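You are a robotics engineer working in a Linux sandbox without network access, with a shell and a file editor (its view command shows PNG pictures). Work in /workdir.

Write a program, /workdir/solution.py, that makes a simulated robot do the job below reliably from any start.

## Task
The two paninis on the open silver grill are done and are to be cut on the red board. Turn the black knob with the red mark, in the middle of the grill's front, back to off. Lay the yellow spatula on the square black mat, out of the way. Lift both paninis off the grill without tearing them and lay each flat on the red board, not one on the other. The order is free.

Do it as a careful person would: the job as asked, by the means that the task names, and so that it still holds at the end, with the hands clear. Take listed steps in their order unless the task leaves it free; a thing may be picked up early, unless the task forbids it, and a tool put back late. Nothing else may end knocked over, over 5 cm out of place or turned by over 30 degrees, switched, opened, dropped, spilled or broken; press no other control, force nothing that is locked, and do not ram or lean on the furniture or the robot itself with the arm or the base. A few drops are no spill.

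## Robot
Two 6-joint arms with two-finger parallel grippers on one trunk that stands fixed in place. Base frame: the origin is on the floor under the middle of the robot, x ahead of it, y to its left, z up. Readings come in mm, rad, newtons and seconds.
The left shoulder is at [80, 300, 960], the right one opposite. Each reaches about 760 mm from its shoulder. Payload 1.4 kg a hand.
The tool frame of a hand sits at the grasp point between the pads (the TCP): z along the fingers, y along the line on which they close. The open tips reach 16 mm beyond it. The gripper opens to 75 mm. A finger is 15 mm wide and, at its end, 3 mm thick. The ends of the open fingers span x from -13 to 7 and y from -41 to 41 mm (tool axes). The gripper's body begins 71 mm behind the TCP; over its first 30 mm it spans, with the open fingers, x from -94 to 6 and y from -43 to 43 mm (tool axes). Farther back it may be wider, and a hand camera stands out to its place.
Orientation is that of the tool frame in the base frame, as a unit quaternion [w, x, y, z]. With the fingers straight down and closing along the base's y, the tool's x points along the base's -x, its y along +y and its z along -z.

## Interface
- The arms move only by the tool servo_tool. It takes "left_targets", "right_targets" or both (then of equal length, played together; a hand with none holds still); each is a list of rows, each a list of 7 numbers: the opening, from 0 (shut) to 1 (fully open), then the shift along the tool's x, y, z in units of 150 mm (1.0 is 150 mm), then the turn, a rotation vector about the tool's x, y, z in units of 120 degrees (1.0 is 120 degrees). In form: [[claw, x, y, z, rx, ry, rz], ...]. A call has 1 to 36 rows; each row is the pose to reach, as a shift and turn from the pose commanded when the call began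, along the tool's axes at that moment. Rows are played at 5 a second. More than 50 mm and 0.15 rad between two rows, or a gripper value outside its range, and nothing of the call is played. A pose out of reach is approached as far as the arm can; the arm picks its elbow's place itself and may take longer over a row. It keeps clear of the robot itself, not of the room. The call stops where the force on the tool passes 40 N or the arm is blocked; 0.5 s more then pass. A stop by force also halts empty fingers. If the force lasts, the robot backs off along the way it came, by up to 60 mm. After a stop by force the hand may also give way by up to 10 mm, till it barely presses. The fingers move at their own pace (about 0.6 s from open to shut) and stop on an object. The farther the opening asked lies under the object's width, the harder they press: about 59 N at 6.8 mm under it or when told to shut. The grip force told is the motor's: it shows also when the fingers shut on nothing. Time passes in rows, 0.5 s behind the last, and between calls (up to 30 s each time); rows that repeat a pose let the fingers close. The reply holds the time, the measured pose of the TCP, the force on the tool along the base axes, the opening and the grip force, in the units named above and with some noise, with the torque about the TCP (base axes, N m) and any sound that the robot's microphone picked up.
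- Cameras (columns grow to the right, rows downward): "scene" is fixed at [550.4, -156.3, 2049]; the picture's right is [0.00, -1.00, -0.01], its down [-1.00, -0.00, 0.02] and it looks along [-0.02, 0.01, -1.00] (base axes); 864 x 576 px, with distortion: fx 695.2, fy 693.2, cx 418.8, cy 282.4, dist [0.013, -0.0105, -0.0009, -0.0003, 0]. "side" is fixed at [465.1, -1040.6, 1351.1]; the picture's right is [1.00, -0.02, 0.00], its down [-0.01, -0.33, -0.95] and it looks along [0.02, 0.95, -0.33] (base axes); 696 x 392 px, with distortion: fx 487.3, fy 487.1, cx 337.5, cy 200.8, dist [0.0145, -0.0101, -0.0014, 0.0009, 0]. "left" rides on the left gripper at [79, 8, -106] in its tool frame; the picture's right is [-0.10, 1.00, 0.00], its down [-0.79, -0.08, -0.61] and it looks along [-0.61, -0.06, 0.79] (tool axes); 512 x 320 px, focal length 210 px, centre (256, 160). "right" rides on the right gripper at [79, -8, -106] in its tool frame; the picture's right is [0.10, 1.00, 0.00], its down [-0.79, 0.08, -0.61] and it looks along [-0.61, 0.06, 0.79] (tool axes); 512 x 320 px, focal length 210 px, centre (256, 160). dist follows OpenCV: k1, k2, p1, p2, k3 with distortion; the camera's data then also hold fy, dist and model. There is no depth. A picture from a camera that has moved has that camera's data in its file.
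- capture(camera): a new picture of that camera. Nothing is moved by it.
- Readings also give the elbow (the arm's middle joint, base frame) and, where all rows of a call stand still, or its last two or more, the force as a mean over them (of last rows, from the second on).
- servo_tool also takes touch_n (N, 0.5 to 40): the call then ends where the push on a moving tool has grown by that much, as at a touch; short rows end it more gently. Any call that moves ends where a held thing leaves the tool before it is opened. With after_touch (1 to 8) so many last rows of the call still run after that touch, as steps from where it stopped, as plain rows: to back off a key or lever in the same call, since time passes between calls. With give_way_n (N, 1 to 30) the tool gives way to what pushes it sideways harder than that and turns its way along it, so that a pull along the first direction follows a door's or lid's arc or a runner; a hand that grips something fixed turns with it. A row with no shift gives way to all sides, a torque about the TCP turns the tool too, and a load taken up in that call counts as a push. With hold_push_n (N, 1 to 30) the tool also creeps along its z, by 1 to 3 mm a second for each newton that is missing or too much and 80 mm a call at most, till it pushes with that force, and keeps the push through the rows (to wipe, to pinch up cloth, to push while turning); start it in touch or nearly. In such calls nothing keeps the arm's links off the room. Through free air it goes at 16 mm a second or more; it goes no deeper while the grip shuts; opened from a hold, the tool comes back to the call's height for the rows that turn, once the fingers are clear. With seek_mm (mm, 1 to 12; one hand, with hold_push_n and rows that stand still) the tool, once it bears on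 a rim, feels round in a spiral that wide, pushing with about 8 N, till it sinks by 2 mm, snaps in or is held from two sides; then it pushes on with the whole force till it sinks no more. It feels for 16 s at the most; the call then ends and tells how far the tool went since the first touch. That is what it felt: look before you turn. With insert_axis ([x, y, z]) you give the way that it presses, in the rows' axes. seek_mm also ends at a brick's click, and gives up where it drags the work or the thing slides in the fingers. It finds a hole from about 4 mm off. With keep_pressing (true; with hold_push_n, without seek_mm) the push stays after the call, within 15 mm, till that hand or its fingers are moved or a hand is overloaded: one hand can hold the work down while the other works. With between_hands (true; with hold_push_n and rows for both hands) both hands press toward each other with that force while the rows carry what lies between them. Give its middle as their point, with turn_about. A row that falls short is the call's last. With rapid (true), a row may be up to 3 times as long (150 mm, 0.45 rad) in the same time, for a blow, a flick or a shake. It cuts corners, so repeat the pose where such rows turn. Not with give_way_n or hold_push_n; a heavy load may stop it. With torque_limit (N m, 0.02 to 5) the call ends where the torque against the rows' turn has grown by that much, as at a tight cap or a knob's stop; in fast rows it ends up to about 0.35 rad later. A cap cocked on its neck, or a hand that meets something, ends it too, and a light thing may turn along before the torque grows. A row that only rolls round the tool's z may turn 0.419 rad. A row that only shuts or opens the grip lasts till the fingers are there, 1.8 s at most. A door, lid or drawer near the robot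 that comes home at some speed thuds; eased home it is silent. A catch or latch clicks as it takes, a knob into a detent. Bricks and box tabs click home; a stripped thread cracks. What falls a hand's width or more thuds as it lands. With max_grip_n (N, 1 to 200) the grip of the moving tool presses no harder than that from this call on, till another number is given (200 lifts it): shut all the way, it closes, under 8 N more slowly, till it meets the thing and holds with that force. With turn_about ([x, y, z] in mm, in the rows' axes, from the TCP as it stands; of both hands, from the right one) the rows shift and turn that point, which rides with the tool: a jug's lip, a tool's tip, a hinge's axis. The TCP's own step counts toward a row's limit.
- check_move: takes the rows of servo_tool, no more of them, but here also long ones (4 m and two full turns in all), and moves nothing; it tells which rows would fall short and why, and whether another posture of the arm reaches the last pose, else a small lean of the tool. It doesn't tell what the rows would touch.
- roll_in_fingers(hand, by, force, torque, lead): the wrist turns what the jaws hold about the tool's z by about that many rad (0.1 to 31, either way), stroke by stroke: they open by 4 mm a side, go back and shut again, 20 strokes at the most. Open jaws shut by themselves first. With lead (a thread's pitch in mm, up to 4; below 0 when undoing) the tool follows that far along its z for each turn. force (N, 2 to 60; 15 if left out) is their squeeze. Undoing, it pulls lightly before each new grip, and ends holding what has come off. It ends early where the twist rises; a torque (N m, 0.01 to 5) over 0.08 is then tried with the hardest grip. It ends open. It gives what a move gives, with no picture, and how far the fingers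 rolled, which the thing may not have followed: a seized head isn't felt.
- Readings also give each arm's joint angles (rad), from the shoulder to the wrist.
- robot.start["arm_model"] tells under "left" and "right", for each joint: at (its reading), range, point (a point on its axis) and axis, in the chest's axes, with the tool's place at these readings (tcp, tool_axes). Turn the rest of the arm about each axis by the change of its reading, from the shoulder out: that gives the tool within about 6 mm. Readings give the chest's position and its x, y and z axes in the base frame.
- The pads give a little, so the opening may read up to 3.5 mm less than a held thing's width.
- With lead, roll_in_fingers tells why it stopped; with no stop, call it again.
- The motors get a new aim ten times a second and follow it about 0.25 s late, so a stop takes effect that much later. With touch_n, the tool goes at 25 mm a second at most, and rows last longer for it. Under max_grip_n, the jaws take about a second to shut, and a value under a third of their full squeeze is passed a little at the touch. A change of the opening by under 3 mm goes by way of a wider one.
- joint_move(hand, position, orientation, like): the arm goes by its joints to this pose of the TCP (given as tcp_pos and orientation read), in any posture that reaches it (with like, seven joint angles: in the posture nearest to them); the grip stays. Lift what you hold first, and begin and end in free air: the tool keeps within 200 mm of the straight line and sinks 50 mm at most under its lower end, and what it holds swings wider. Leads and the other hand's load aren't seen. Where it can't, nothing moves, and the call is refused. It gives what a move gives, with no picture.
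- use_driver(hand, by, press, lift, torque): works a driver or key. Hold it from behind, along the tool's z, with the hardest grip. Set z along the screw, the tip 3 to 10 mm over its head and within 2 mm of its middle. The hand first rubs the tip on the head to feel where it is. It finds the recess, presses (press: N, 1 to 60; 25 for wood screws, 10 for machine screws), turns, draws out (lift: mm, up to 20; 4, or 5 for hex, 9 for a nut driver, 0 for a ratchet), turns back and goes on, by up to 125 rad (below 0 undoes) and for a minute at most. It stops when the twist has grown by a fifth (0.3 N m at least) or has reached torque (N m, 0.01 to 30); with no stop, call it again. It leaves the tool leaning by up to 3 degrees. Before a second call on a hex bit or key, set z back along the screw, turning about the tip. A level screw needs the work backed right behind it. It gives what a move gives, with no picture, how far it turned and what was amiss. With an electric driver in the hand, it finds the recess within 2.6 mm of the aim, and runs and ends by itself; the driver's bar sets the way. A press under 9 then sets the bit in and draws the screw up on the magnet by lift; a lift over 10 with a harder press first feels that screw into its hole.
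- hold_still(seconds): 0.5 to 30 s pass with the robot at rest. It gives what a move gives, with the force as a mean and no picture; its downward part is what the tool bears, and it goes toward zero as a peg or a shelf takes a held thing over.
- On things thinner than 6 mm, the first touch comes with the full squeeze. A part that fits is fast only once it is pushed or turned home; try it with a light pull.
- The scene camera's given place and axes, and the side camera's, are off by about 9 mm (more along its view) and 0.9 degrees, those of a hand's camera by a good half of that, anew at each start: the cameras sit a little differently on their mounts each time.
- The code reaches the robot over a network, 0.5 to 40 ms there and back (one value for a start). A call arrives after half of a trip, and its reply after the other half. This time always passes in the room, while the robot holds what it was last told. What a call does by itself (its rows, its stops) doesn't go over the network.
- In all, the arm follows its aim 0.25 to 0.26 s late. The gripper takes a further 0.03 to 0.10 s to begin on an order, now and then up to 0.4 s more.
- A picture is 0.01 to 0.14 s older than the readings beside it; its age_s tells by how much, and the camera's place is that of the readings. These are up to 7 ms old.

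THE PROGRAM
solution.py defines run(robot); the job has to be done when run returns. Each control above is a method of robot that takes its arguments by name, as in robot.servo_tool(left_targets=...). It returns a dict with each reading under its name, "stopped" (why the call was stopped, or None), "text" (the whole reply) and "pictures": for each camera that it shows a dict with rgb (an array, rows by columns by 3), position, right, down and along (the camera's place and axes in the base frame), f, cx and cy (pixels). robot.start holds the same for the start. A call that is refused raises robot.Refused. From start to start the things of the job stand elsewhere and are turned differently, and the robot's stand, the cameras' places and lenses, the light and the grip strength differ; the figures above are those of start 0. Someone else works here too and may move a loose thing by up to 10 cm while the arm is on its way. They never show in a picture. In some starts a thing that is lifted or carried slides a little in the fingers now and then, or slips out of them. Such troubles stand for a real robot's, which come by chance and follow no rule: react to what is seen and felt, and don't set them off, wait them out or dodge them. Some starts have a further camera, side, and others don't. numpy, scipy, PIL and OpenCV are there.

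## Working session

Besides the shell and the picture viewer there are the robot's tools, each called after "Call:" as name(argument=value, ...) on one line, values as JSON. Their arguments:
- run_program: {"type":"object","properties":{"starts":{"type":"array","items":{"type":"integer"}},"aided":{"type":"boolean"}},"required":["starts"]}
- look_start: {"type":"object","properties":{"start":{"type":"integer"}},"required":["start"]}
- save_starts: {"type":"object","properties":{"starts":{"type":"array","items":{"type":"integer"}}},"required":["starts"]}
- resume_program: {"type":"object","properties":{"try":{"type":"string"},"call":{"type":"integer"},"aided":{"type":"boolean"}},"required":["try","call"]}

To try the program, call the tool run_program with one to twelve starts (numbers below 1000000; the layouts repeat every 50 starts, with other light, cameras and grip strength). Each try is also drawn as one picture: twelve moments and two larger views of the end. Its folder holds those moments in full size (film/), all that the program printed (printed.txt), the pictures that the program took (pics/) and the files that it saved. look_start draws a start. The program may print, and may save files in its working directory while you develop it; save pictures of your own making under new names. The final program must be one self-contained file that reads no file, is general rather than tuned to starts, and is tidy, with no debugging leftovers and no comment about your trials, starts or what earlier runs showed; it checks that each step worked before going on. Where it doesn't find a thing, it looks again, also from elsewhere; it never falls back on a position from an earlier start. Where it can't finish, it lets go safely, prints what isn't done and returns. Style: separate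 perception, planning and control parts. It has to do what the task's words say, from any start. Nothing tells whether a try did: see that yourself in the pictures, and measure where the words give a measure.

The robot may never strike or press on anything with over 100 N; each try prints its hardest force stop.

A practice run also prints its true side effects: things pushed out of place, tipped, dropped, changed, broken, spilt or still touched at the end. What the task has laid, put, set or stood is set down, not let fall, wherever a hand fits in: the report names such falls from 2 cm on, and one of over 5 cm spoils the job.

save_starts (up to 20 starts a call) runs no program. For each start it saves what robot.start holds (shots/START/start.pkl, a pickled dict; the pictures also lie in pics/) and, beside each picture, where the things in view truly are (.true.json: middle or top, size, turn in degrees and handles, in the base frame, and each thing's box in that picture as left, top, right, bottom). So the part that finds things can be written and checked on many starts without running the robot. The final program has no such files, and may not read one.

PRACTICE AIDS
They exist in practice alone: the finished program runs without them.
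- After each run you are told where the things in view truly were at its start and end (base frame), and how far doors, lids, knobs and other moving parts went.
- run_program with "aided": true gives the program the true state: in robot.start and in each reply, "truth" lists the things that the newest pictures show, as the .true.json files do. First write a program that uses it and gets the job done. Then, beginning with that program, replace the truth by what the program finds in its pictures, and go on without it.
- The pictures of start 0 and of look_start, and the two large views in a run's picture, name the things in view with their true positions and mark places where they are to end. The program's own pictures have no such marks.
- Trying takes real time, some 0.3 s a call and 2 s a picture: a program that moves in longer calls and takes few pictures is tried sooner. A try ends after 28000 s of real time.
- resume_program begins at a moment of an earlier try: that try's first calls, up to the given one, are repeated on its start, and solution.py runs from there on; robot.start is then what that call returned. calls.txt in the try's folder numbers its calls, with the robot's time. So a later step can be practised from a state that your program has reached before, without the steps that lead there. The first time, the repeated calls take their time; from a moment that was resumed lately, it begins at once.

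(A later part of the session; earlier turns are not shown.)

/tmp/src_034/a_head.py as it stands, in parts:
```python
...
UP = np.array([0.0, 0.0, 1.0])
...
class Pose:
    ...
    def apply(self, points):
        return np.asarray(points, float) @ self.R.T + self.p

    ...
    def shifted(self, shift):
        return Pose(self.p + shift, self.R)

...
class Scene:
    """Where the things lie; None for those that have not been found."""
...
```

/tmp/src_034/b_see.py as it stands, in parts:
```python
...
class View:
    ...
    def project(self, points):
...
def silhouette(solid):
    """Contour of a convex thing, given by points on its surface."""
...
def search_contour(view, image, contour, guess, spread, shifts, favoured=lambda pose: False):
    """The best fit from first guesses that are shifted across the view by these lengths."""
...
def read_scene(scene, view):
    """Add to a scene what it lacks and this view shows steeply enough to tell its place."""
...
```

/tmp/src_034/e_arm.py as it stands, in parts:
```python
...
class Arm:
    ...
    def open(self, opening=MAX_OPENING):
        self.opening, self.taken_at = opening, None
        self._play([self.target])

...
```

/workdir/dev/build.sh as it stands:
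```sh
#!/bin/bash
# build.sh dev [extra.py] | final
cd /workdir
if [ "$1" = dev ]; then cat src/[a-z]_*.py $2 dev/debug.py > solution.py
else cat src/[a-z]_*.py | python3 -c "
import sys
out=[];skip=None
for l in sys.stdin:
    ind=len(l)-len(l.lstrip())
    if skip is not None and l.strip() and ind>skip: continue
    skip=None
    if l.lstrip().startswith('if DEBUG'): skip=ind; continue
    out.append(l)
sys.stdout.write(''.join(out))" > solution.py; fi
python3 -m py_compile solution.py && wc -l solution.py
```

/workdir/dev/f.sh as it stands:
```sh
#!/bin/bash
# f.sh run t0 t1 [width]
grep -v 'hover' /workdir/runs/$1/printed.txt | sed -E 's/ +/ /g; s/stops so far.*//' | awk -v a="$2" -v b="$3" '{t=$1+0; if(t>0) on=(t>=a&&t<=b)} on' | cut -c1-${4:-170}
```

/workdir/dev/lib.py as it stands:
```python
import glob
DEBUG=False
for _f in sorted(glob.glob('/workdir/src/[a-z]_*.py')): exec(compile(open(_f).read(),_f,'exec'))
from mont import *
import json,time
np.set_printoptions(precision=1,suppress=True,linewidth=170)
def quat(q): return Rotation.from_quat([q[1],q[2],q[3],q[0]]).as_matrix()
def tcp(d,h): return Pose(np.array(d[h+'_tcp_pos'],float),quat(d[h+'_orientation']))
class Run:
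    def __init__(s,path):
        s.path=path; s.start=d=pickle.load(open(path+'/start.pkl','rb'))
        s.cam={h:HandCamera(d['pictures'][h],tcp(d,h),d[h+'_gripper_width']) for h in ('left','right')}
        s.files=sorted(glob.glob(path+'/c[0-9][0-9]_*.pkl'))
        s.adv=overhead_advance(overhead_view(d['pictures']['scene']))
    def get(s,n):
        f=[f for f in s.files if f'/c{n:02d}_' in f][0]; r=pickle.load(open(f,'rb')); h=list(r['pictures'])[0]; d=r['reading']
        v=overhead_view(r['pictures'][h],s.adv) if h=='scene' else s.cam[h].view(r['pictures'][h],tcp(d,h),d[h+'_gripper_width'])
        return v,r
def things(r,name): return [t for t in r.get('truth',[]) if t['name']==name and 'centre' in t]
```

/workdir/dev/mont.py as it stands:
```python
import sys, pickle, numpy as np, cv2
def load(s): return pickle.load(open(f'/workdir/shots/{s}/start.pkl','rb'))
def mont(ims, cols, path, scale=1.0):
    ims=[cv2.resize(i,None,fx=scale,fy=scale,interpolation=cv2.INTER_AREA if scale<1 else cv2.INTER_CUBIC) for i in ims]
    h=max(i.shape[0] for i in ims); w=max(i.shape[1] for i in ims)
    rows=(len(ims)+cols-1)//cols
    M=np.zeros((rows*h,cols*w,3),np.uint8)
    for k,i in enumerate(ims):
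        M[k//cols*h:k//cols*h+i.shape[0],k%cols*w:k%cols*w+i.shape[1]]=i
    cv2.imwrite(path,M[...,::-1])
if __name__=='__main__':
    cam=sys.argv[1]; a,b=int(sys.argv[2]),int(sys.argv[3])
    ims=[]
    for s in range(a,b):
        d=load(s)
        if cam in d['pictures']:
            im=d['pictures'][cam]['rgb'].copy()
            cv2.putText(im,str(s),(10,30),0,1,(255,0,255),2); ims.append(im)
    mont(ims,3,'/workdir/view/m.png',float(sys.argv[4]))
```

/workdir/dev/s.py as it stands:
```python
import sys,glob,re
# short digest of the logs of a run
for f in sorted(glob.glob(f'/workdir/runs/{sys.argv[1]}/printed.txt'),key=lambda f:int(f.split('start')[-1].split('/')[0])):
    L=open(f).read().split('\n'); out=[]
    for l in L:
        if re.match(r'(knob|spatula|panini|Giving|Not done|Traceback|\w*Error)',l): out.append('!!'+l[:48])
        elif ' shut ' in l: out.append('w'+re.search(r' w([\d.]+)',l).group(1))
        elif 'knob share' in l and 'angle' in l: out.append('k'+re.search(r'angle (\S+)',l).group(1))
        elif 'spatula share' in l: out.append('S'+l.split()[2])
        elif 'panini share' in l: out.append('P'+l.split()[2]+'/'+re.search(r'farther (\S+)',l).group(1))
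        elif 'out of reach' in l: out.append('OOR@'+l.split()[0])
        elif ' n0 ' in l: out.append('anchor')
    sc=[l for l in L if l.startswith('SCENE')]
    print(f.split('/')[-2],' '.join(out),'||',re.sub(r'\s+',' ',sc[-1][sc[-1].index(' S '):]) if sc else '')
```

View /workdir/view/a.png

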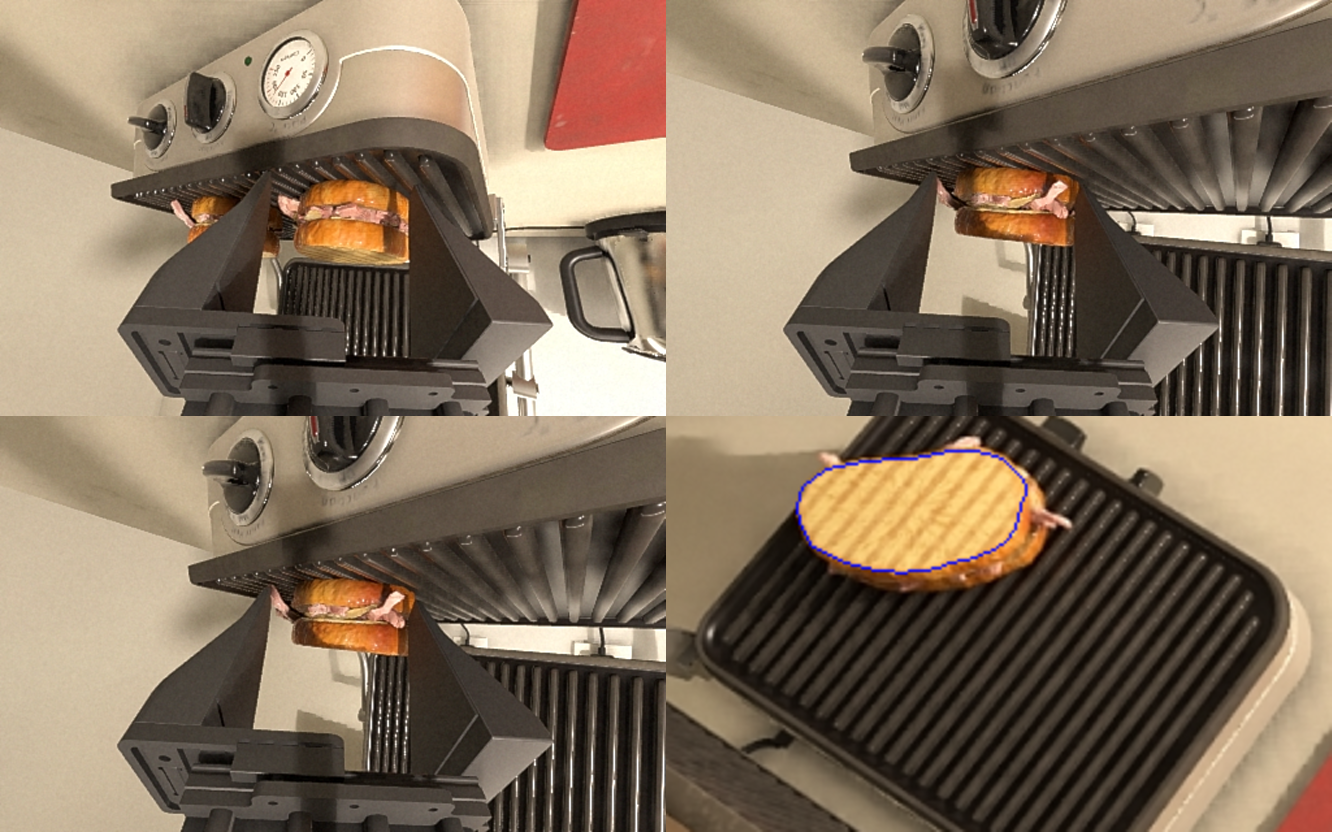

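```bash
cd /workdir; dev/build.sh dev
```

```text
1580 solution.py
```

Call:
run_program(starts=[336,334,330,335], aided=true)

```text
start 336: the program ran to its end; ended at 186 s after 126 calls; force stops 0; side effects: none; picture: runs/036_start336/film.png
truly, at the start (base frame, mm): function dial middle [512.0, -518.0, 957.0], turned to 80.5 degrees (shut 0.0, open 80.0); high heat spatula middle [550.0, -181.0, 936.0], turned -90.0 degrees; table mat top [524.0, 159.0, 916.0], turned 75.0 degrees; panini middle [620.0, -457.0, 1024.0]; board top [550.0, -180.0, 921.0], turned 0.0 degrees; panini middle [616.0, -590.0, 1024.0]; table mat middle [524.0, 159.0, 913.0], turned 75.0 degrees; heat dial middle [512.0, -590.0, 956.0], turned to 216.0 degrees (shut 0.0, open 216.0); dinner plate middle [550.0, 600.0, 922.0], turned -90.0 degrees; panini grill middle [650.0, -520.0, 974.0], turned -90.0 degrees; top right drawer unit drawer middle [542.0, -590.0, 778.0], slid to 0.0 (shut 0.0, open 475.0); plastic board middle [550.0, -180.0, 915.0], turned 0.0 degrees; left cabinet drawer middle [542.0, 555.0, 778.0], slid to 0.0 (shut 0.0, open 475.0)
truly, at the end (base frame, mm): function dial middle [512.0, -518.0, 957.0], turned to -0.9 degrees (shut 0.0, open 80.0); high heat spatula middle [523.0, 136.0, 932.0], turned -60.0 degrees; table mat top [524.0, 159.0, 916.0], turned 75.0 degrees; panini middle [615.0, -192.0, 941.0]; board top [552.0, -182.0, 921.0], turned 0.0 degrees; panini middle [616.0, -590.0, 1024.0]; heat dial middle [512.0, -590.0, 956.0], turned to 216.0 degrees (shut 0.0, open 216.0); dinner plate middle [550.0, 600.0, 922.0], turned -90.0 degrees; panini grill middle [650.0, -520.0, 974.0], turned -90.0 degrees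; top right drawer unit drawer middle [542.0, -590.0, 778.0], slid to 0.0 (shut 0.0, open 475.0); plastic board middle [552.0, -182.0, 915.0], turned 0.0 degrees; table mat middle [524.0, 159.0, 913.0], turned 75.0 degrees
truly, parts that move: function dial turns from 0 (shut) to 80 (open) degrees: 80.5 at the start, -1.4 to 80.5 on the way, -0.9 at the end; heat dial turns from 0 (shut) to 216 (open) degrees: 216 at the start, 216 to 216 on the way, 216 at the end; top right drawer unit drawer slides from 0 (shut) to 475 (open) mm: 0 at the start, 0 to 0 on the way, 0 at the end; left cabinet drawer slides from 0 (shut) to 475 (open) mm: 0 at the start, 0 to 0 on the way, 0 at the end; second right drawer unit drawer slides from 0 (shut) to 475 (open) mm: 0 at the start, 0 to 0 on the way, 0 at the end; upper grill plate turns from 0 (shut) to 21 (open) degrees: 2.6 at the start, 2 to 2.6 on the way, 2 at the end; grill lid turns from 0 (shut) to 90 (open) degrees: 90 at the start, 90 to 90 on the way, 90 at the end; middle cabinet drawer slides from 0 (shut) to 475 (open) mm: 0 at the start, 0 to 0 on the way, 0 at the end
                                                                                                                                                                                                                                                                                                                                                                                                                                                                                                                                                                                                                                                                                                                                                                                                                                                                                                                                                                                                                                                                                                                                                                                                                                                                                                      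                                                                                                                                                                                                                                                                                                                                                                                                                                                                                                                                                                                                                                                                                                                                                                                                                                                                                                                                                                                                                                                                                                                                                                                                                                                                                           END

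start 334: the program ran to its end; ended at 164 s after 114 calls; force stops 0; side effects: none; picture: runs/036_start334/film.png
truly, at the start (base frame, mm): function dial middle [512.0, -518.0, 957.0], turned to 80.5 degrees (shut 0.0, open 80.0); high heat spatula middle [550.0, -181.0, 936.0], turned -90.0 degrees; table mat top [569.0, 152.0, 916.0], turned 174.0 degrees; panini middle [620.0, -457.0, 1024.0]; board top [550.0, -180.0, 921.0], turned 0.0 degrees; panini middle [616.0, -590.0, 1024.0]; heat dial middle [512.0, -590.0, 956.0], turned to 216.0 degrees (shut 0.0, open 216.0); table mat middle [569.0, 152.0, 913.0], turned 174.0 degrees; dinner plate middle [550.0, 600.0, 922.0], turned -90.0 degrees; top right drawer unit drawer middle [542.0, -590.0, 778.0], slid to 0.0 (shut 0.0, open 475.0); panini grill middle [650.0, -520.0, 974.0], turned -90.0 degrees; left cabinet drawer middle [542.0, 555.0, 778.0], slid to 0.0 (shut 0.0, open 475.0); plastic board middle [550.0, -180.0, 915.0], turned 0.0 degrees
truly, at the end (base frame, mm): function dial middle [512.0, -518.0, 957.0], turned to 0.1 degrees (shut 0.0, open 80.0); high heat spatula middle [565.0, 152.0, 932.0], turned -52.0 degrees; table mat top [569.0, 152.0, 916.0], turned 174.0 degrees; panini middle [604.0, -148.0, 941.0]; board top [550.0, -180.0, 921.0], turned 0.0 degrees; panini middle [474.0, -184.0, 941.0]; heat dial middle [512.0, -590.0, 956.0], turned to 216.0 degrees (shut 0.0, open 216.0); panini grill middle [650.0, -520.0, 974.0], turned -90.0 degrees; top right drawer unit drawer middle [542.0, -590.0, 778.0], slid to 0.0 (shut 0.0, open 475.0)
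truly, parts that move: function dial turns from 0 (shut) to 80 (open) degrees: 80.5 at the start, 0.1 to 80.5 on the way, 0.1 at the end; heat dial turns from 0 (shut) to 216 (open) degrees: 216 at the start, 216 to 216 on the way, 216 at the end; top right drawer unit drawer slides from 0 (shut) to 475 (open) mm: 0 at the start, 0 to 0 on the way, 0 at the end; left cabinet drawer slides from 0 (shut) to 475 (open) mm: 0 at the start, 0 to 0 on the way, 0 at the end; second right drawer unit drawer slides from 0 (shut) to 475 (open) mm: 0 at the start, 0 to 0 on the way, 0 at the end; upper grill plate turns from 0 (shut) to 21 (open) degrees: 2.6 at the start, 1.1 to 2.6 on the way, 1.1 at the end; grill lid turns from 0 (shut) to 90 (open) degrees: 90 at the start, 90 to 90 on the way, 90 at the end; middle cabinet drawer slides from 0 (shut) to 475 (open) mm: 0 at the start, 0 to 0 on the way, 0 at the end
                                                                                                                                                                                                                                                                                                                                                                                                                                                                                                                                                                                                                                                                                                                                                                                                                                                                                                                                                                                                                                                                                                                                                                                                                                                                                                                                                                                                                                                                                                                                   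                                                                                                                                                                                                                                                                                                                                                                                                                                                                                                                                                                                                                                                                                                                                                                                                                                                                                                                                                                                                                                                              END

start 330: the program ran to its end; ended at 156 s after 105 calls; force stops 0; side effects: none; picture: runs/036_start330/film.png
truly, at the start (base frame, mm): function dial middle [512.0, -518.0, 957.0], turned to 80.5 degrees (shut 0.0, open 80.0); high heat spatula middle [550.0, -181.0, 936.0], turned -90.0 degrees; table mat top [467.0, 170.0, 916.0], turned 75.0 degrees; panini middle [620.0, -457.0, 1024.0]; board top [550.0, -180.0, 921.0], turned 0.0 degrees; panini middle [616.0, -590.0, 1024.0]; table mat middle [467.0, 170.0, 913.0], turned 75.0 degrees; heat dial middle [512.0, -590.0, 956.0], turned to 216.0 degrees (shut 0.0, open 216.0); dinner plate middle [550.0, 600.0, 922.0], turned -90.0 degrees; top right drawer unit drawer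 middle [542.0, -590.0, 778.0], slid to 0.0 (shut 0.0, open 475.0); panini grill middle [650.0, -520.0, 974.0], turned -90.0 degrees; left cabinet drawer middle [542.0, 555.0, 778.0], slid to 0.0 (shut 0.0, open 475.0); plastic board middle [550.0, -180.0, 915.0], turned 0.0 degrees
truly, at the end (base frame, mm): function dial middle [512.0, -518.0, 957.0], turned to -0.3 degrees (shut 0.0, open 80.0); high heat spatula middle [475.0, 182.0, 933.0], turned -67.0 degrees; table mat top [467.0, 170.0, 916.0], turned 74.0 degrees; panini middle [617.0, -162.0, 941.0]; board top [558.0, -178.0, 921.0], turned 1.0 degrees; panini middle [478.0, -193.0, 941.0]; heat dial middle [512.0, -590.0, 956.0], turned to 216.0 degrees (shut 0.0, open 216.0); dinner plate middle [550.0, 600.0, 922.0], turned -90.0 degrees; panini grill middle [650.0, -520.0, 974.0], turned -90.0 degrees; top right drawer unit drawer middle [542.0, -590.0, 778.0], slid to 0.0 (shut 0.0, open 475.0); left cabinet drawer middle [542.0, 555.0, 778.0], slid to 0.0 (shut 0.0, open 475.0); table mat middle [467.0, 170.0, 913.0], turned 74.0 degrees; drip drawer middle [660.0, -632.0, 929.0], slid to 0.0 (shut 0.0, open 95.0)
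truly, parts that move: function dial turns from 0 (shut) to 80 (open) degrees: 80.5 at the start, -0.3 to 80.5 on the way, -0.3 at the end; heat dial turns from 0 (shut) to 216 (open) degrees: 216 at the start, 216 to 216 on the way, 216 at the end; top right drawer unit drawer slides from 0 (shut) to 475 (open) mm: 0 at the start, 0 to 0 on the way, 0 at the end; left cabinet drawer slides from 0 (shut) to 475 (open) mm: 0 at the start, 0 to 0 on the way, 0 at the end; drip drawer slides from 0 (shut) to 95 (open) mm: 0 at the start, 0 to 0 on the way, 0 at the end; second right drawer unit drawer slides from 0 (shut) to 475 (open) mm: 0 at the start, 0 to 0 on the way, 0 at the end; upper grill plate turns from 0 (shut) to 21 (open) degrees: 2.6 at the start, 2.1 to 2.6 on the way, 2.1 at the end; grill lid turns from 0 (shut) to 90 (open) degrees: 90 at the start, 90 to 90 on the way, 90 at the end
                                                                                                                                                                                                                                                                                                                                                                                                                                                                                                                                                                                                                                                                                                                                                                                                                                                                                                                                                                                                                                                                                                                                                                                                                                                                                                                                                                                                                                                                                                                                            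                                                                                                                                                                                                                                                                                                                                                                                                                                                                                                                                                                                                                                                                                                                                                                                                                                                                                                                                                                                                                                                     END

start 335: the program ran to its end; ended at 189 s after 135 calls; force stops 0; side effects: none; picture: runs/036_start335/film.png
truly, at the start (base frame, mm): function dial middle [512.0, -518.0, 957.0], turned to 80.5 degrees (shut 0.0, open 80.0); high heat spatula middle [550.0, -181.0, 936.0], turned -90.0 degrees; table mat top [507.0, 223.0, 916.0], turned -49.0 degrees; panini middle [620.0, -457.0, 1024.0]; board top [550.0, -180.0, 921.0], turned 0.0 degrees; panini middle [616.0, -590.0, 1024.0]; table mat middle [507.0, 223.0, 913.0], turned -49.0 degrees; heat dial middle [512.0, -590.0, 956.0], turned to 216.0 degrees (shut 0.0, open 216.0); dinner plate middle [550.0, 600.0, 922.0], turned -90.0 degrees; top right drawer unit drawer middle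 [542.0, -590.0, 778.0], slid to 0.0 (shut 0.0, open 475.0); panini grill middle [650.0, -520.0, 974.0], turned -90.0 degrees; left cabinet drawer middle [542.0, 555.0, 778.0], slid to 0.0 (shut 0.0, open 475.0); plastic board middle [550.0, -180.0, 915.0], turned 0.0 degrees
truly, at the end (base frame, mm): function dial middle [512.0, -518.0, 957.0], turned to 1.0 degrees (shut 0.0, open 80.0); high heat spatula middle [500.0, 201.0, 932.0], turned -93.0 degrees; table mat top [507.0, 223.0, 916.0], turned -49.0 degrees; panini middle [602.0, -169.0, 941.0]; board top [550.0, -180.0, 921.0], turned 0.0 degrees; panini middle [469.0, -217.0, 941.0]; heat dial middle [512.0, -590.0, 956.0], turned to 216.0 degrees (shut 0.0, open 216.0); dinner plate middle [550.0, 600.0, 922.0], turned -90.0 degrees; panini grill middle [650.0, -520.0, 974.0], turned -90.0 degrees; left cabinet drawer middle [542.0, 555.0, 778.0], slid to 0.0 (shut 0.0, open 475.0); top right drawer unit drawer middle [542.0, -590.0, 778.0], slid to 0.0 (shut 0.0, open 475.0); table mat middle [507.0, 223.0, 913.0], turned -49.0 degrees; plastic board middle [550.0, -180.0, 915.0], turned 0.0 degrees
truly, parts that move: function dial turns from 0 (shut) to 80 (open) degrees: 80.5 at the start, 1 to 80.5 on the way, 1 at the end; heat dial turns from 0 (shut) to 216 (open) degrees: 216 at the start, 216 to 216 on the way, 216 at the end; top right drawer unit drawer slides from 0 (shut) to 475 (open) mm: 0 at the start, 0 to 0 on the way, 0 at the end; left cabinet drawer slides from 0 (shut) to 475 (open) mm: 0 at the start, 0 to 0 on the way, 0 at the end; second right drawer unit drawer slides from 0 (shut) to 475 (open) mm: 0 at the start, 0 to 0 on the way, 0 at the end; upper grill plate turns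 from 0 (shut) to 21 (open) degrees: 2.6 at the start, 0.1 to 2.6 on the way, 0.1 at the end; grill lid turns from 0 (shut) to 90 (open) degrees: 90 at the start, 90 to 90 on the way, 90 at the end; middle cabinet drawer slides from 0 (shut) to 475 (open) mm: 0 at the start, 0 to 0 on the way, 0 at the end
                                                                                                                                                                                                                                                                                                                                                                                                                                                                                                                                                                                                                                                                                                                                                                                                                                                                                                                                                                                                                                                                                                                                                                                                                                                                                                                                                                                                                                                                                                                                                                                                                                                                                                                                                                                                                                                                                                                                                                                                                                                                                                                                                                            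                                                                                                                                                                                                                                                                                                                                                                                                                     END
```

```bash
cd /workdir; python3 dev/s.py '036_*' | cut -c1-420; grep -h 'panini share' runs/036_start336/printed.txt | head -5; grep -h PINCH runs/036_start336/printed.txt | head -3; for s in 334 330 335; do echo == $s; grep -E '^(knob|spatula|panini):|panini share|spatula share|PINCH' runs/036_start$s/printed.txt | cut -c1-160; done
```

```text
036_start330 k82.0 k82.0 w8.5 k-3.0 S98/56/69/16 w8.6 !!spatula: stopped in row 9 (right hand): the held anchor S45/54/36/72 !!spatula: it has rolled over and needs another ho S57/91/51/37 w14.5 P0.86/-12.9 w57.8 w49.5 P0.93/-12.6 w56.1 w49.7 ||  S [469 176 916]109 -6 [('[ 620 -163 921]-34', 27), ('[ 479 -193 921]-36', 28)]
036_start334 k85.0 k80.0 w7.6 k-2.0 S100/57/64/36 w18.1 S100/80/67/51 w19.0 P0.74/-6.4 w52.8 w55.9 w50.9 P0.86/6.3 w41.7 w53.6 w55.0 w48.1 ||  S [558 157 916]128 17 [('[ 599 -139 921]-33', 17), ('[ 469 -174 921]-26', 17)]
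036_start335 k84.0 k80.0 w7.1 !!knob: stopped in row 3 (right hand): the held th OOR@18.7 anchor anchor k83.0 k80.0 w0.0 w0.0 w0.0 w7.8 k-1.0 anchor S97/63/57/36 w18.1 S89/91/89/38 !!spatula: it has rolled over and needs another ho S100/91/77/33 w24.8 P0.78/-12.8 w56.0 w58.9 w52.6 P0.91/-15.0 w58.1 w51.4 ||  S [499 194 916]88 19 [('[ 601 -175 921]-38', 31), ('[ 468 -222 921]-32', 31)]
036_start336 k83.0 k82.0 w8.6 k-3.0 S95/41/83/32 w17.9 S91/89/73/45 w19.5 P0.88/-9.1 w56.2 w49.1 P0.38/-8.4 !!panini: it is not where it was P0.50/25.5 !!panini: it is not where it was P0.42/20.4 !!panini: it is not where it was P0.49/3.2 !!panini: it is not where it was P0.47/22.3 !!panini: it is not where it was P0.40/16.3 !!panini: it is not where it was P0.47/23.7 !!panini: it is not where it was P0.50/3.2 !!pani
   panini share 0.88 [ 2.5 15.8 20.8] farther -9.1 [-1.8 -5.7 -0.5]
   panini share 0.38 [-7.   6.6 -5. ] farther -8.4 [-2.  -2.5 -0.5]
   panini share 0.50 [ 20.2 -17.7  12.5] farther 25.5 [1.3 1.4 0.5]
   panini share 0.42 [ 15.6 -15.   12.6] farther 20.4 [2.  0.4 0.5]
   panini share 0.49 [ 9.3  5.2 15.2] farther 3.2 [ 0.9  1.8 -2.3]
PINCH Pinch(hand='right', heading=0, tilt=45, offset=-0.8614377662738271) [ 611.7 -472.8 1004. ] -37.57333636215516
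PINCH Pinch(hand='right', heading=10, tilt=55, offset=4.486402692710927) [ 608.2 -607.8 1004. ] -55.93007796609565
PINCH Pinch(hand='right', heading=10, tilt=55, offset=4.460500112007864) [ 608.2 -607.8 1004. ] -55.942571549468084
== 334
   spatula share 100/57/64/36 [  9.  -12.1  -7.9]
   spatula share 100/80/67/51 [  5.1 -12.9   2. ]
PINCH Pinch(hand='right', heading=0, tilt=45, offset=-2.344944997686298) [ 613.8 -447.4 1004. ] -33.031861870131905
   panini share 0.74 [-8.   6.7 -7.3] farther -6.4 [ 1.3  5.1 -1.5]
PINCH Pinch(hand='right', heading=10, tilt=55, offset=3.677884031384421) [ 611.8 -580.3 1004. ] -55.200172906890145
   panini share 0.86 [  5.9   4.7 -15.8] farther 6.3 [ 0.9  5.3 -4.6]
== 330
   spatula share 98/56/69/16 [-2.   5.7  1.6]
spatula: stopped in row 9 (right hand): the held thing left the tool; the commanded pose is now the measured one
   spatula share 45/54/36/72 [-4.4 -6.9  5.7]
spatula: it has rolled over and needs another hold
   spatula share 57/91/51/37 [  7.1 -18.  -19.1]
PINCH Pinch(hand='right', heading=0, tilt=45, offset=-2.0431701691653323) [ 620.8 -455.9 1004. ] -34.68075193836185
   panini share 0.86 [-10.2   7.2   3.6] farther -12.9 [ 0.6  0.9 -1.5]
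PINCH Pinch(hand='right', heading=15, tilt=55, offset=6.720640373057723) [ 618.7 -589.3 1004. ] -54.60372577843327
   panini share 0.93 [-8.6  9.5  1.4] farther -12.6 [ 1.9  1.1 -1.1]
== 335
knob: stopped in row 3 (right hand): the held thing left the tool; the commanded pose is now the measured one
   spatula share 97/63/57/36 [ 3.8  2.7 -2.1]
   spatula share 89/91/89/38 [ 11.   16.1 -14.3]
spatula: it has rolled over and needs another hold
   spatula share 100/91/77/33 [ 4.   9.3 -5.2]
PINCH Pinch(hand='right', heading=0, tilt=45, offset=-2.1455296485247892) [ 617.8 -461.5 1004. ] -35.61994543046545
   panini share 0.78 [-7.3  9.1  7.4] farther -12.8 [ 0.5 -0.9  0.5]
PINCH Pinch(hand='right', heading=15, tilt=55, offset=7.036540209967939) [ 615.2 -595.7 1004. ] -55.473107953937216
   panini share 0.91 [-6.8 14.9  6.3] farther -15.0 [ 2.1 -0.5 -0.1]
```

```bash
cd /workdir/dev; grep -E 'pic c|panini share' ../runs/036_start336/printed.txt | grep -B1 'panini share' | grep pic | tr '\n' ' '; cat > t41.py <<'E'
from lib import *
import sys,pickle
r=Run('/workdir/runs/036_start336')
ims=[]
for n in map(int,sys.argv[1:]):
    v,rr=r.get(n)
    im=v.rgb.copy(); b=np.repeat((v.bread*v.visible*255).astype(np.uint8)[...,None],3,2)
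    ims+= [im,b]
    print(r.cam['right'].white, r.cam['right'].mount_shift)
    for (x,y) in [(200,200),(260,230),(150,150),(270,165),(240,175)]:
        print(x,y,v.rgb[y,x],v.yellowness[y,x].round(3),v.redness[y,x].round(3),v.light[y,x].round(2))
mont(ims,2,'/workdir/view/a.png',1.2)
E
python3 t41.py 20
```

```text
   pic c14_right    pic c22_right    pic c24_right    pic c26_right    pic c28_right    pic c30_right    pic c32_right    pic c34_right    pic c36_right [223.3 203.2 169. ] [-3.9  0.6  0.3]
200 200 [68 51 46] -0.021 0.056 0.28
260 230 [243 235 219] -0.037 -0.018 1.18
150 150 [173 150 128] -0.007 0.016 0.76
270 165 [145  72  23] 0.164 0.229 0.38
240 175 [114  61  17] 0.191 0.195 0.3
```

View /workdir/view/a.png

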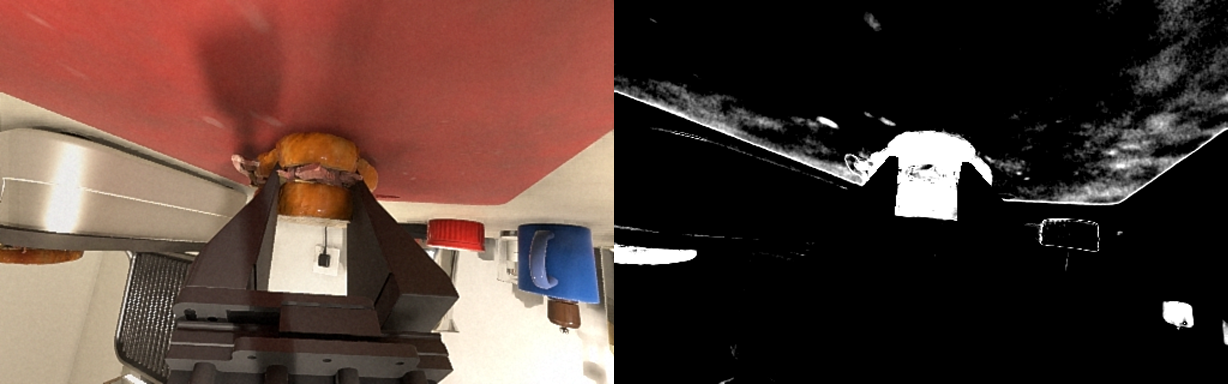

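```bash
cd /workdir/dev; cat > t41.py <<'E'
from lib import *
import sys,pickle
r=Run('/workdir/runs/036_start336')
for n in (1,2,4,6,14): r.get(n)
ov,_=r.get(21); sc=read_scene(Scene(),ov)
g=[p for p in sc.paninis if p.pose.p[2]>990][0]
g=replace(g,pose=g.pose.shifted(np.array([608.2,-607.8,1004])-g.pose.p))
ims=[]
for n in (22,24):
    v,rr=r.get(n)
    solid=np.vstack([g.outline+UP*z for z in (1.,39.)]); c=silhouette(solid)
    pose,share=search_contour(v,v.bread,c,g.pose,(8,8,6,2,2,3),(-12,0,12)); print(share,pose.p-g.pose.p)
    im=v.rgb.copy(); b=np.repeat((v.bread*(0.3+0.7*v.visible)*255).astype(np.uint8)[...,None],3,2)
    K=3
    for base in (im,b):
        o=cv2.resize(base[90:230,160:360],None,fx=K,fy=K)
        for P,col in ((g.pose,(0,0,255)),(pose,(0,255,0))):
            for q in (v.project(P.apply(c(v,P)[0]))-[160,90]+.5)*K: cv2.circle(o,tuple(q.astype(int)),2,col,-1)
        ims.append(o)
mont(ims,2,'/workdir/view/a.png',1)
E
python3 t41.py
```

```text
0.45 [18.8  1.7 12.6]
0.5125 [ 19.  -16.1  11.1]
```

View /workdir/view/a.png

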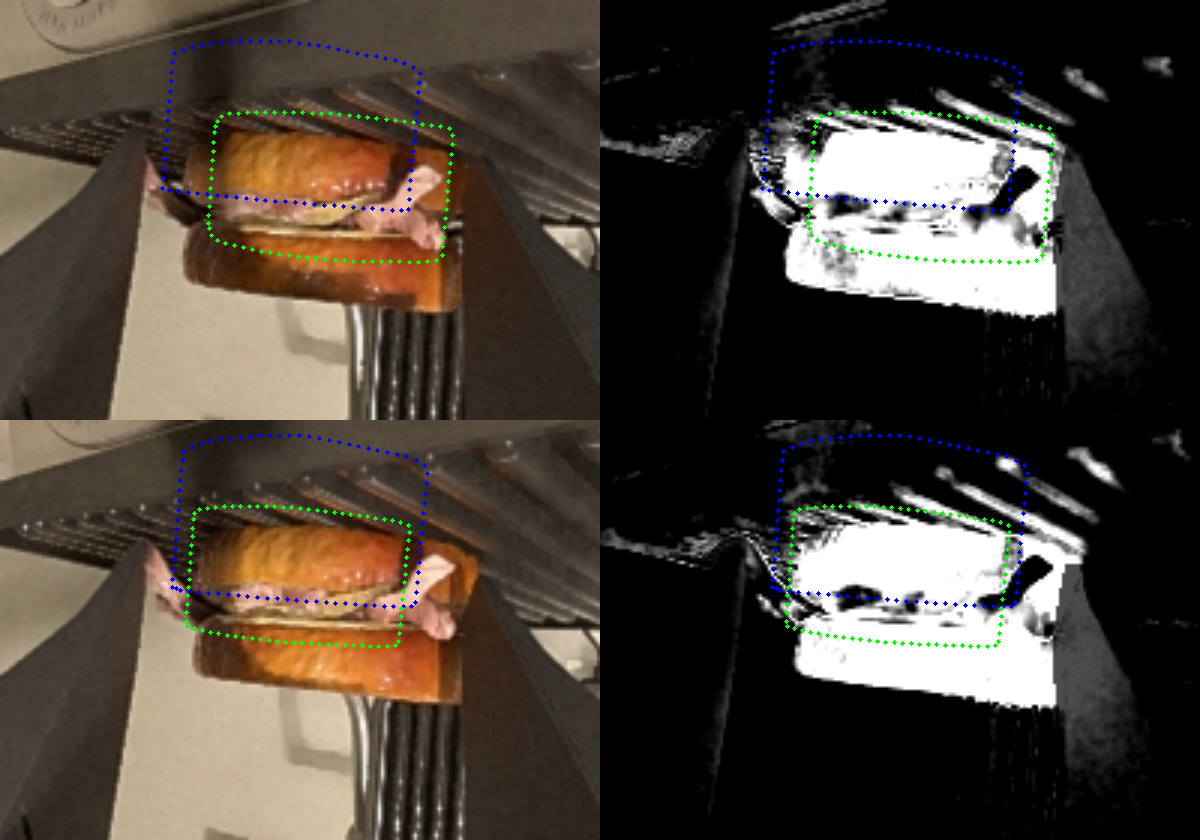

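```bash
cd /workdir; cat dev/t39.py | head -50; python3 - <<'E'
import glob,re,numpy as np
np.set_printoptions(precision=1,suppress=True)
P=[];S=[]
for f in glob.glob('runs/0[23]*/printed.txt'):
    for l in open(f):
        m=re.search(r'panini share ([\d.]+) \[(.*?)\] farther (\S+)',l)
        if m and '036_start336' not in f: P.append([float(m[1]),*map(float,m[2].split()),float(m[3])])
        m=re.search(r'spatula share (\d+)/\S+ \[(.*?)\]',l)
        if m: S.append([float(m[1]),*map(float,m[2].split())])
for A in (np.array(P),np.array(S)): print(len(A)); print(np.percentile(A,[0,2,10,50,90,98,100],axis=0).T.round(2))
E
dev/f.sh 036_start335 5 45 150
```

```text
# hand-camera measures under other exposures: t39.py 'glob' level...   (level = blue of the white)
from lib import *
import sys,re,copy
def one(path):
    L=open(path+'/printed.txt').read().split('\n'); st=pickle.load(open(path+'/start.pkl','rb'))
    adv=overhead_advance(overhead_view(st['pictures']['scene'])); res={}
    levels=[0]+list(map(int,sys.argv[2:]))
    base={h:HandCamera(st['pictures'][h],tcp(st,h),st[h+'_gripper_width']).white[2] for h in('left','right')}
    def gain(p,h,level):
        return {**p,'rgb':np.clip(p['rgb']*(level/base[h]),0,255).astype(np.uint8)} if level else p
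    cams={(h,l):HandCamera(gain(st['pictures'][h],h,l),tcp(st,h),st[h+'_gripper_width']) for h in base for l in levels}
    last=st['pictures']['scene']; drift=np.zeros(3); knob=None; out={l:[] for l in levels}
    def scene():
        v=overhead_view(last,adv); v.pose=v.pose.shifted(drift); return read_scene(Scene(),v)
    for i,l in enumerate(L):
        m=re.match(r'\s+pic (c\d+)_(\w+)',l)
        if not m: continue
        kind=L[i+1].split()[0] if 'share' in L[i+1] else None; h=m.group(2)
        if h!='scene' and not kind: continue
        r=pickle.load(open(f'{path}/{m.group(1)}_{h}.pkl','rb')); d=r['reading']
        if h=='scene': last=r['pictures'][h]; continue
        sc=scene(); ref=None
        for lv in levels:
            v=cams[h,lv].view(gain(r['pictures'][h],h,lv),tcp(d,h),d[h+'_gripper_width'])
            if kind=='knob':
                g=knob.pose if knob else knob_pose(sc.plate)
                k=measure_knob(v,g,(0,) if knob else (-30,-15,0,15,30)); val=k and np.r_[k.pose.p,k.angle,99*k.lit]
                if lv==0: k0=k
            elif kind=='spatula':
                k=measure_spatula(v,sc.spatula); val=k and np.r_[k[0].apply(SPATULA_NECK),k[0].yaw,99*k[1]]
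            else:
                p=min(sc.paninis,key=lambda p:p.pose.gap(tcp(d,h))[0]); k=measure_panini(v,p,np.array([-55,0,10.])); val=k and np.r_[k.p,0,0]
            if lv==0: ref=val
            else: out[lv].append((kind,None if val is None or ref is None else val-ref,path.split('start')[-1]+m.group(1)))
        if kind=='knob' and k0:
            if not knob: drift=(k0.pose.p-g.p)*[1,1,0]
            knob=k0
    return out
if __name__=='__main__':
    from multiprocessing import Pool
    cv2.setNumThreads(1)
    with Pool(2) as p: O=p.map(one,sorted(glob.glob('/workdir/runs/'+sys.argv[1])))
    for lv in map(int,sys.argv[2:]):
        for kind in('knob','spatula','panini'):
            A=[x for o in O for x in o[lv] if x[0]==kind]; G=np.array([x[1] for x in A if x[1] is not None])
            print(lv,kind,len(A),'none',[x[2] for x in A if x[1] is None],'mean',G.mean(0)[:4],'sd',G.std(0)[:4],'big',[(x[2],x[1].round().astype(int).tolist()) for x in A if x[1] is not None and np.abs(x[1]).max()>6])
96
[[  0.4   0.4   0.7   0.8   0.9   0.9   0.9]
 [-11.4 -10.6  -8.2  -2.1   4.7   9.4  16.1]
 [-13.4 -10.8  -1.6   8.6  14.3  16.2  22.2]
 [-15.8  -7.9   1.1   6.7  15.7  18.8  20.4]
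 [-18.3 -17.7 -13.9  -7.8   3.    6.5  18.4]]
48
[[ 45.   56.3  87.4  97.  100.  100.  100. ]
 [ -8.2  -6.7  -1.2   6.8  12.5  14.4  16.6]
 [-18.  -18.   -8.3   6.8  15.7  20.8  27.2]
 [-19.1 -14.6  -9.7   1.4   9.3  13.7  14.6]]
8.0 r travel n17 p[ 471 -524 968] e[1.6 0.3 4.2] 0.9d F[-1 0 2] M[ 3 9 -7] w50.0 g0.0 
8.7 r settle n1 p[ 470 -524 964] e[0.3 0.1 0.1] 0.2d F[-2 1 1] M[ 3 6 -1] w50.0 g0.1 
 pic c02_right
 knob share 0.83 [ 519.9 -520.8 955.2] [ 511.2 -519.5 956.3] casing 0.5 angle 80.0 lit True
10.1 r move n4 p[ 470 -522 957] e[-3.3 0.5 -6.3] 1.5d F[-2 1 -2] M[ 1 -4 3] w26.0 g0.1 
11.2 r move n3 p[ 486 -521 958] e[-4.7 1.5 -2.9] 1.0d F[-3 4 0] M[5 1 7] w26.0 g0.1 
11.9 r settle n1 p[ 491 -523 960] e[ 0.6 -0.6 0.1] 0.3d F[-4 4 1] M[4 3 2] w26.0 g0.1 
 pic c03_right
14.3 r shut n2 p[ 491 -522 962] e[0.4 0.3 1.8] 0.8d F[-4 2 1] M[-4 -4 -6] w7.1 g48.9 
15.3 r switch_off n27 p[ 490 -524 959] e[-1.4 -5. -3.4] 80.3d F[-1 0 0] M[ 1 -2 0] w0.0 g0.1 K80.4 stopped in row 3 (right hand): the held thing left 
knob: stopped in row 3 (right hand): the held thing left the tool; the commanded pose is now the measured one
16.2 r open n1 p[ 490 -525 959] e[ 0. -0.1 0. ] 0.0d F[-1 1 0] M[-1 -1 0] w26.0 g0.0 
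17.3 r move n3 p[ 460 -536 980] e[ 2. 0.4 -7.1] 1.3d F[ 2 0 -3] M[-5 1 -7] w26.0 g0.1 
18.0 l open n1 p[ 303 298 1032] e[ 0. -0.2 0. ] 0.1d F[ 1 1 -1] M[-3 1 1] w75.0 g0.0 
18.7 l move n3 p[ 303 298 1032] e[ -0.5 -0.4 -55. ] 0.1d F[0 0 0] M[-2 -1 0] w75.0 g0.1 left hand out of reach, approached as far as the arm can: row 
22.5 r travel n16 p[ 271 -500 1056] e[ 1.1 0.4 -4.3] 1.1d F[-4 2 -5] M[ 0 -11 2] w75.0 g0.1 
23.2 r park n0 p[ 270 -500 1057] e[ 0.5 -0.2 -2.7] 0.9d F[ 3 -3 3] M[ 4 7 -7] w75.0 g0.1 
25.2 l travel n7 p[ 270 500 1059] e[-0.5 -0.2 -1.2] 0.7d F[-3 -4 -4] M[5 5 6] w75.0 g0.1 
25.9 l park n0 p[ 270 500 1059] e[-0.3 -0.4 -1.2] 0.7d F[ 0 -1 -1] M[0 3 2] w75.0 g0.1 
 pic c04_scene
SCENE G [ 637 -523 1004]0 B [ 544 -187 921]-0 M [503 215 916]-49 S [ 547 -188 921]90 -353 [('[ 615 -596 1004]-55', -345), ('[ 617 -461 1004]-36', -199
28.9 r travel n6 p[ 434 -522 975] e[-1.1 -1. 5.7] 0.8d F[ 2 -3 3] M[ 0 11 -2] w75.0 g0.1 
 pic c05_right
 knob share 0.90 [ 518.2 -520.5 954.7] [ 516.1 -520.5 955.3] casing 0.0 angle 83.0 lit True
33.5 r travel n17 p[ 473 -523 968] e[1.6 0.3 4.8] 0.7d F[0 2 0] M[-2 2 -8] w54.0 g0.0 
34.7 r settle n1 p[ 472 -524 964] e[ 0.5 -0.6 0.2] 0.3d F[0 0 1] M[ 2 4 -1] w51.0 g0.0 
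 pic c06_right
 knob share 0.75 [ 519.7 -520.8 955.9] [ 512.2 -519.7 956.8] casing 0.5 angle 80.0 lit True
35.9 r move n3 p[ 471 -522 957] e[-3.5 0.3 -6.8] 1.4d F[-3 4 1] M[ 1 6 -2] w36.0 g0.0 
37.4 r move n3 p[ 488 -523 957] e[-3.6 -0.4 -3.4] 1.0d F[-5 6 2] M[-2 4 -6] w25.9 g0.0 
38.1 r settle n1 p[ 492 -522 960] e[ 0.1 0.9 -0.4] 0.4d F[-2 1 0] M[3 3 8] w25.9 g0.0 
 pic c07_right
40.2 r shut n2 p[ 490 -523 960] e[-1.9 -0. -0.5] 0.5d F[ 0 -1 0] M[ 0 -3 1] w0.0 g0.0 K76.4 stopped in row 2 (right hand): the held thing left the too
41.1 r shut n2 p[ 490 -523 960] e[0. 0. 0.] 0.0d F[0 0 0] M[-1 -1 2] w0.0 g0.2 
42.0 r shut n2 p[ 490 -523 960] e[0. 0. 0.] 0.1d F[0 0 1] M[1 0 1] w0.0 g0.1 
43.0 r open n1 p[ 490 -523 960] e[-0.1 -0.3 0. ] 0.0d F[0 1 1] M[-3 1 -2] w26.0 g0.1 
43.9 r move n2 p[ 494 -521 961] e[-2.8 1.3 0.7] 0.1d F[-2 2 0] M[-1 1 5] w26.0 g0.0 
44.6 r settle n1 p[ 497 -524 962] e[ 0.6 -0.9 1.7] 0.5d F[-4 2 1] M[-1 -7 4] w26.0 g0.1 
 pic c08_right
```

```bash
cd /workdir; ls runs/035_start334/pics | grep png | tr '\n' ' '; sed -n '76,104p' runs/035_start334/calls.txt | tr '\n' ';'; echo; dev/f.sh 036_start334 122 146 130
```

```text
000_left.png 000_right.png 000_scene.png 000_side.png 002_right.png 006_right.png 018_right.png 022_scene.png 025_right.png 034_scene.png 040_scene.png 043_left.png 053_scene.png 060_scene.png 062_right.png 080_scene.png 087_scene.png 089_right.png 102_scene.png 104_right.png 117_scene.png 119_right.png 146_scene.png 152_scene.png 76 127.1 s servo_tool;77 127.9 s servo_tool;78 128.7 s servo_tool;79 130.4 s servo_tool;80 131.1 s servo_tool;81 132.2 s servo_tool;82 134.7 s servo_tool;83 134.7 s capture;84 139.4 s servo_tool;85 139.4 s capture;86 140.6 s servo_tool;87 141.3 s servo_tool;88 142.1 s servo_tool;89 143.2 s servo_tool;90 143.9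 s servo_tool;91 144.6 s servo_tool;92 146.3 s servo_tool;93 147.0 s servo_tool;94 148.1 s servo_tool;95 150.7 s servo_tool;96 150.7 s capture;97 155.2 s servo_tool;98 155.2 s capture;99 156.4 s servo_tool;100 157.1 s servo_tool;101 158.2 s servo_tool;102 159.0 s servo_tool;103 159.7 s servo_tool;104 161.4 s servo_tool;
125.1 r travel n11 p[ 550 -514 1051] e[-0.5 -0.3 2.3] 0.3d F[ 3 -2 2] M[ 6 8 10] w75.0 g0.1 A550,-180,915 
 pic c23_right
 panini share 0.86 [ 5.9 4.7 -15.8] farther 6.3 [ 0.9 5.3 -4.6]
126.3 r move n3 p[ 557 -510 1016] e[-1.3 0.8 6.9] 0.4d F[ 1 -1 3] M[ 6 16 6] w75.0 g0.0 
127.0 r settle n1 p[ 559 -511 1011] e[ 0.5 -0.2 2. ] 0.6d F[1 0 4] M[ 5 10 3] w75.0 g0.1 
 pic c24_right
128.2 r move n3 p[ 566 -520 1005] e[-2.1 1.6 -3.6] 0.5d F[-10 3 -4] M[-1 -3 -8] w75.0 g0.0 
128.9 r settle n1 p[ 568 -521 1006] e[-0.5 0.3 -2.9] 0.6d F[-4 2 0] M[ -6 -4 -12] w75.0 g0.0 
129.8 r settle n1 p[ 569 -521 1008] e[ 1. 0.3 -0.7] 0.2d F[1 1 0] M[-1 12 -8] w75.0 g0.0 
131.5 r move n6 p[ 596 -548 1011] e[ 2.2 -0.5 2.3] 0.6d F[-7 3 -3] M[-3 -8 -7] w75.0 g0.1 P637,-600,1024 
132.2 r settle n1 p[ 595 -548 1010] e[ 0.9 -0.2 1.4] 0.4d F[-1 2 1] M[ 3 -1 -9] w75.0 g0.2 
 pic c25_right
135.2 r shut n2 p[ 596 -548 1010] e[ 1.6 -0.3 0.7] 0.3d F[-4 1 0] M[-4 -6 -2] w41.7 g4.9 P641,-601,1024 
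136.1 r open n1 p[ 597 -547 1010] e[2.3 0.2 1. ] 0.5d F[-3 1 -1] M[-2 -5 0] w74.7 g0.1 K0.1 
137.2 r move n3 p[ 608 -559 1009] e[1.3 0.1 2.1] 0.3d F[-11 5 -3] M[ -3 -9 -10] w74.7 g0.2 P646,-604,1024 
 pic c26_right
139.8 r shut n2 p[ 608 -560 1010] e[ 1.3 -0.5 2.9] 0.5d F[-2 1 0] M[-6 1 -5] w53.6 g4.8 
140.7 r open n1 p[ 608 -560 1010] e[ 1.4 -0.7 2.5] 0.5d F[-4 2 -1] M[-2 1 -5] w74.6 g0.0 
141.6 r move n2 p[ 611 -563 1008] e[-0.4 2.2 2.5] 0.6d F[-8 5 -2] M[ 1 -5 -9] w74.5 g0.0 P647,-604,1024 
142.3 r settle n1 p[ 612 -563 1008] e[0.6 1.6 2.3] 0.6d F[-10 4 -2] M[-5 8 -9] w74.5 g0.1 P648,-604,1024 
 pic c27_right
144.4 r shut n2 p[ 612 -566 1008] e[ 0.4 -1.1 2.6] 0.4d F[-6 4 -1] M[6 8 0] w55.0 g5.6 P649,-607,1024 
145.5 r shut n2 p[ 613 -568 1009] e[ 1.7 -2.8 2.9] 0.6d F[ 6 -1 2] M[ 5 5 -10] w48.1 g7.6 P650,-608,1024 
```

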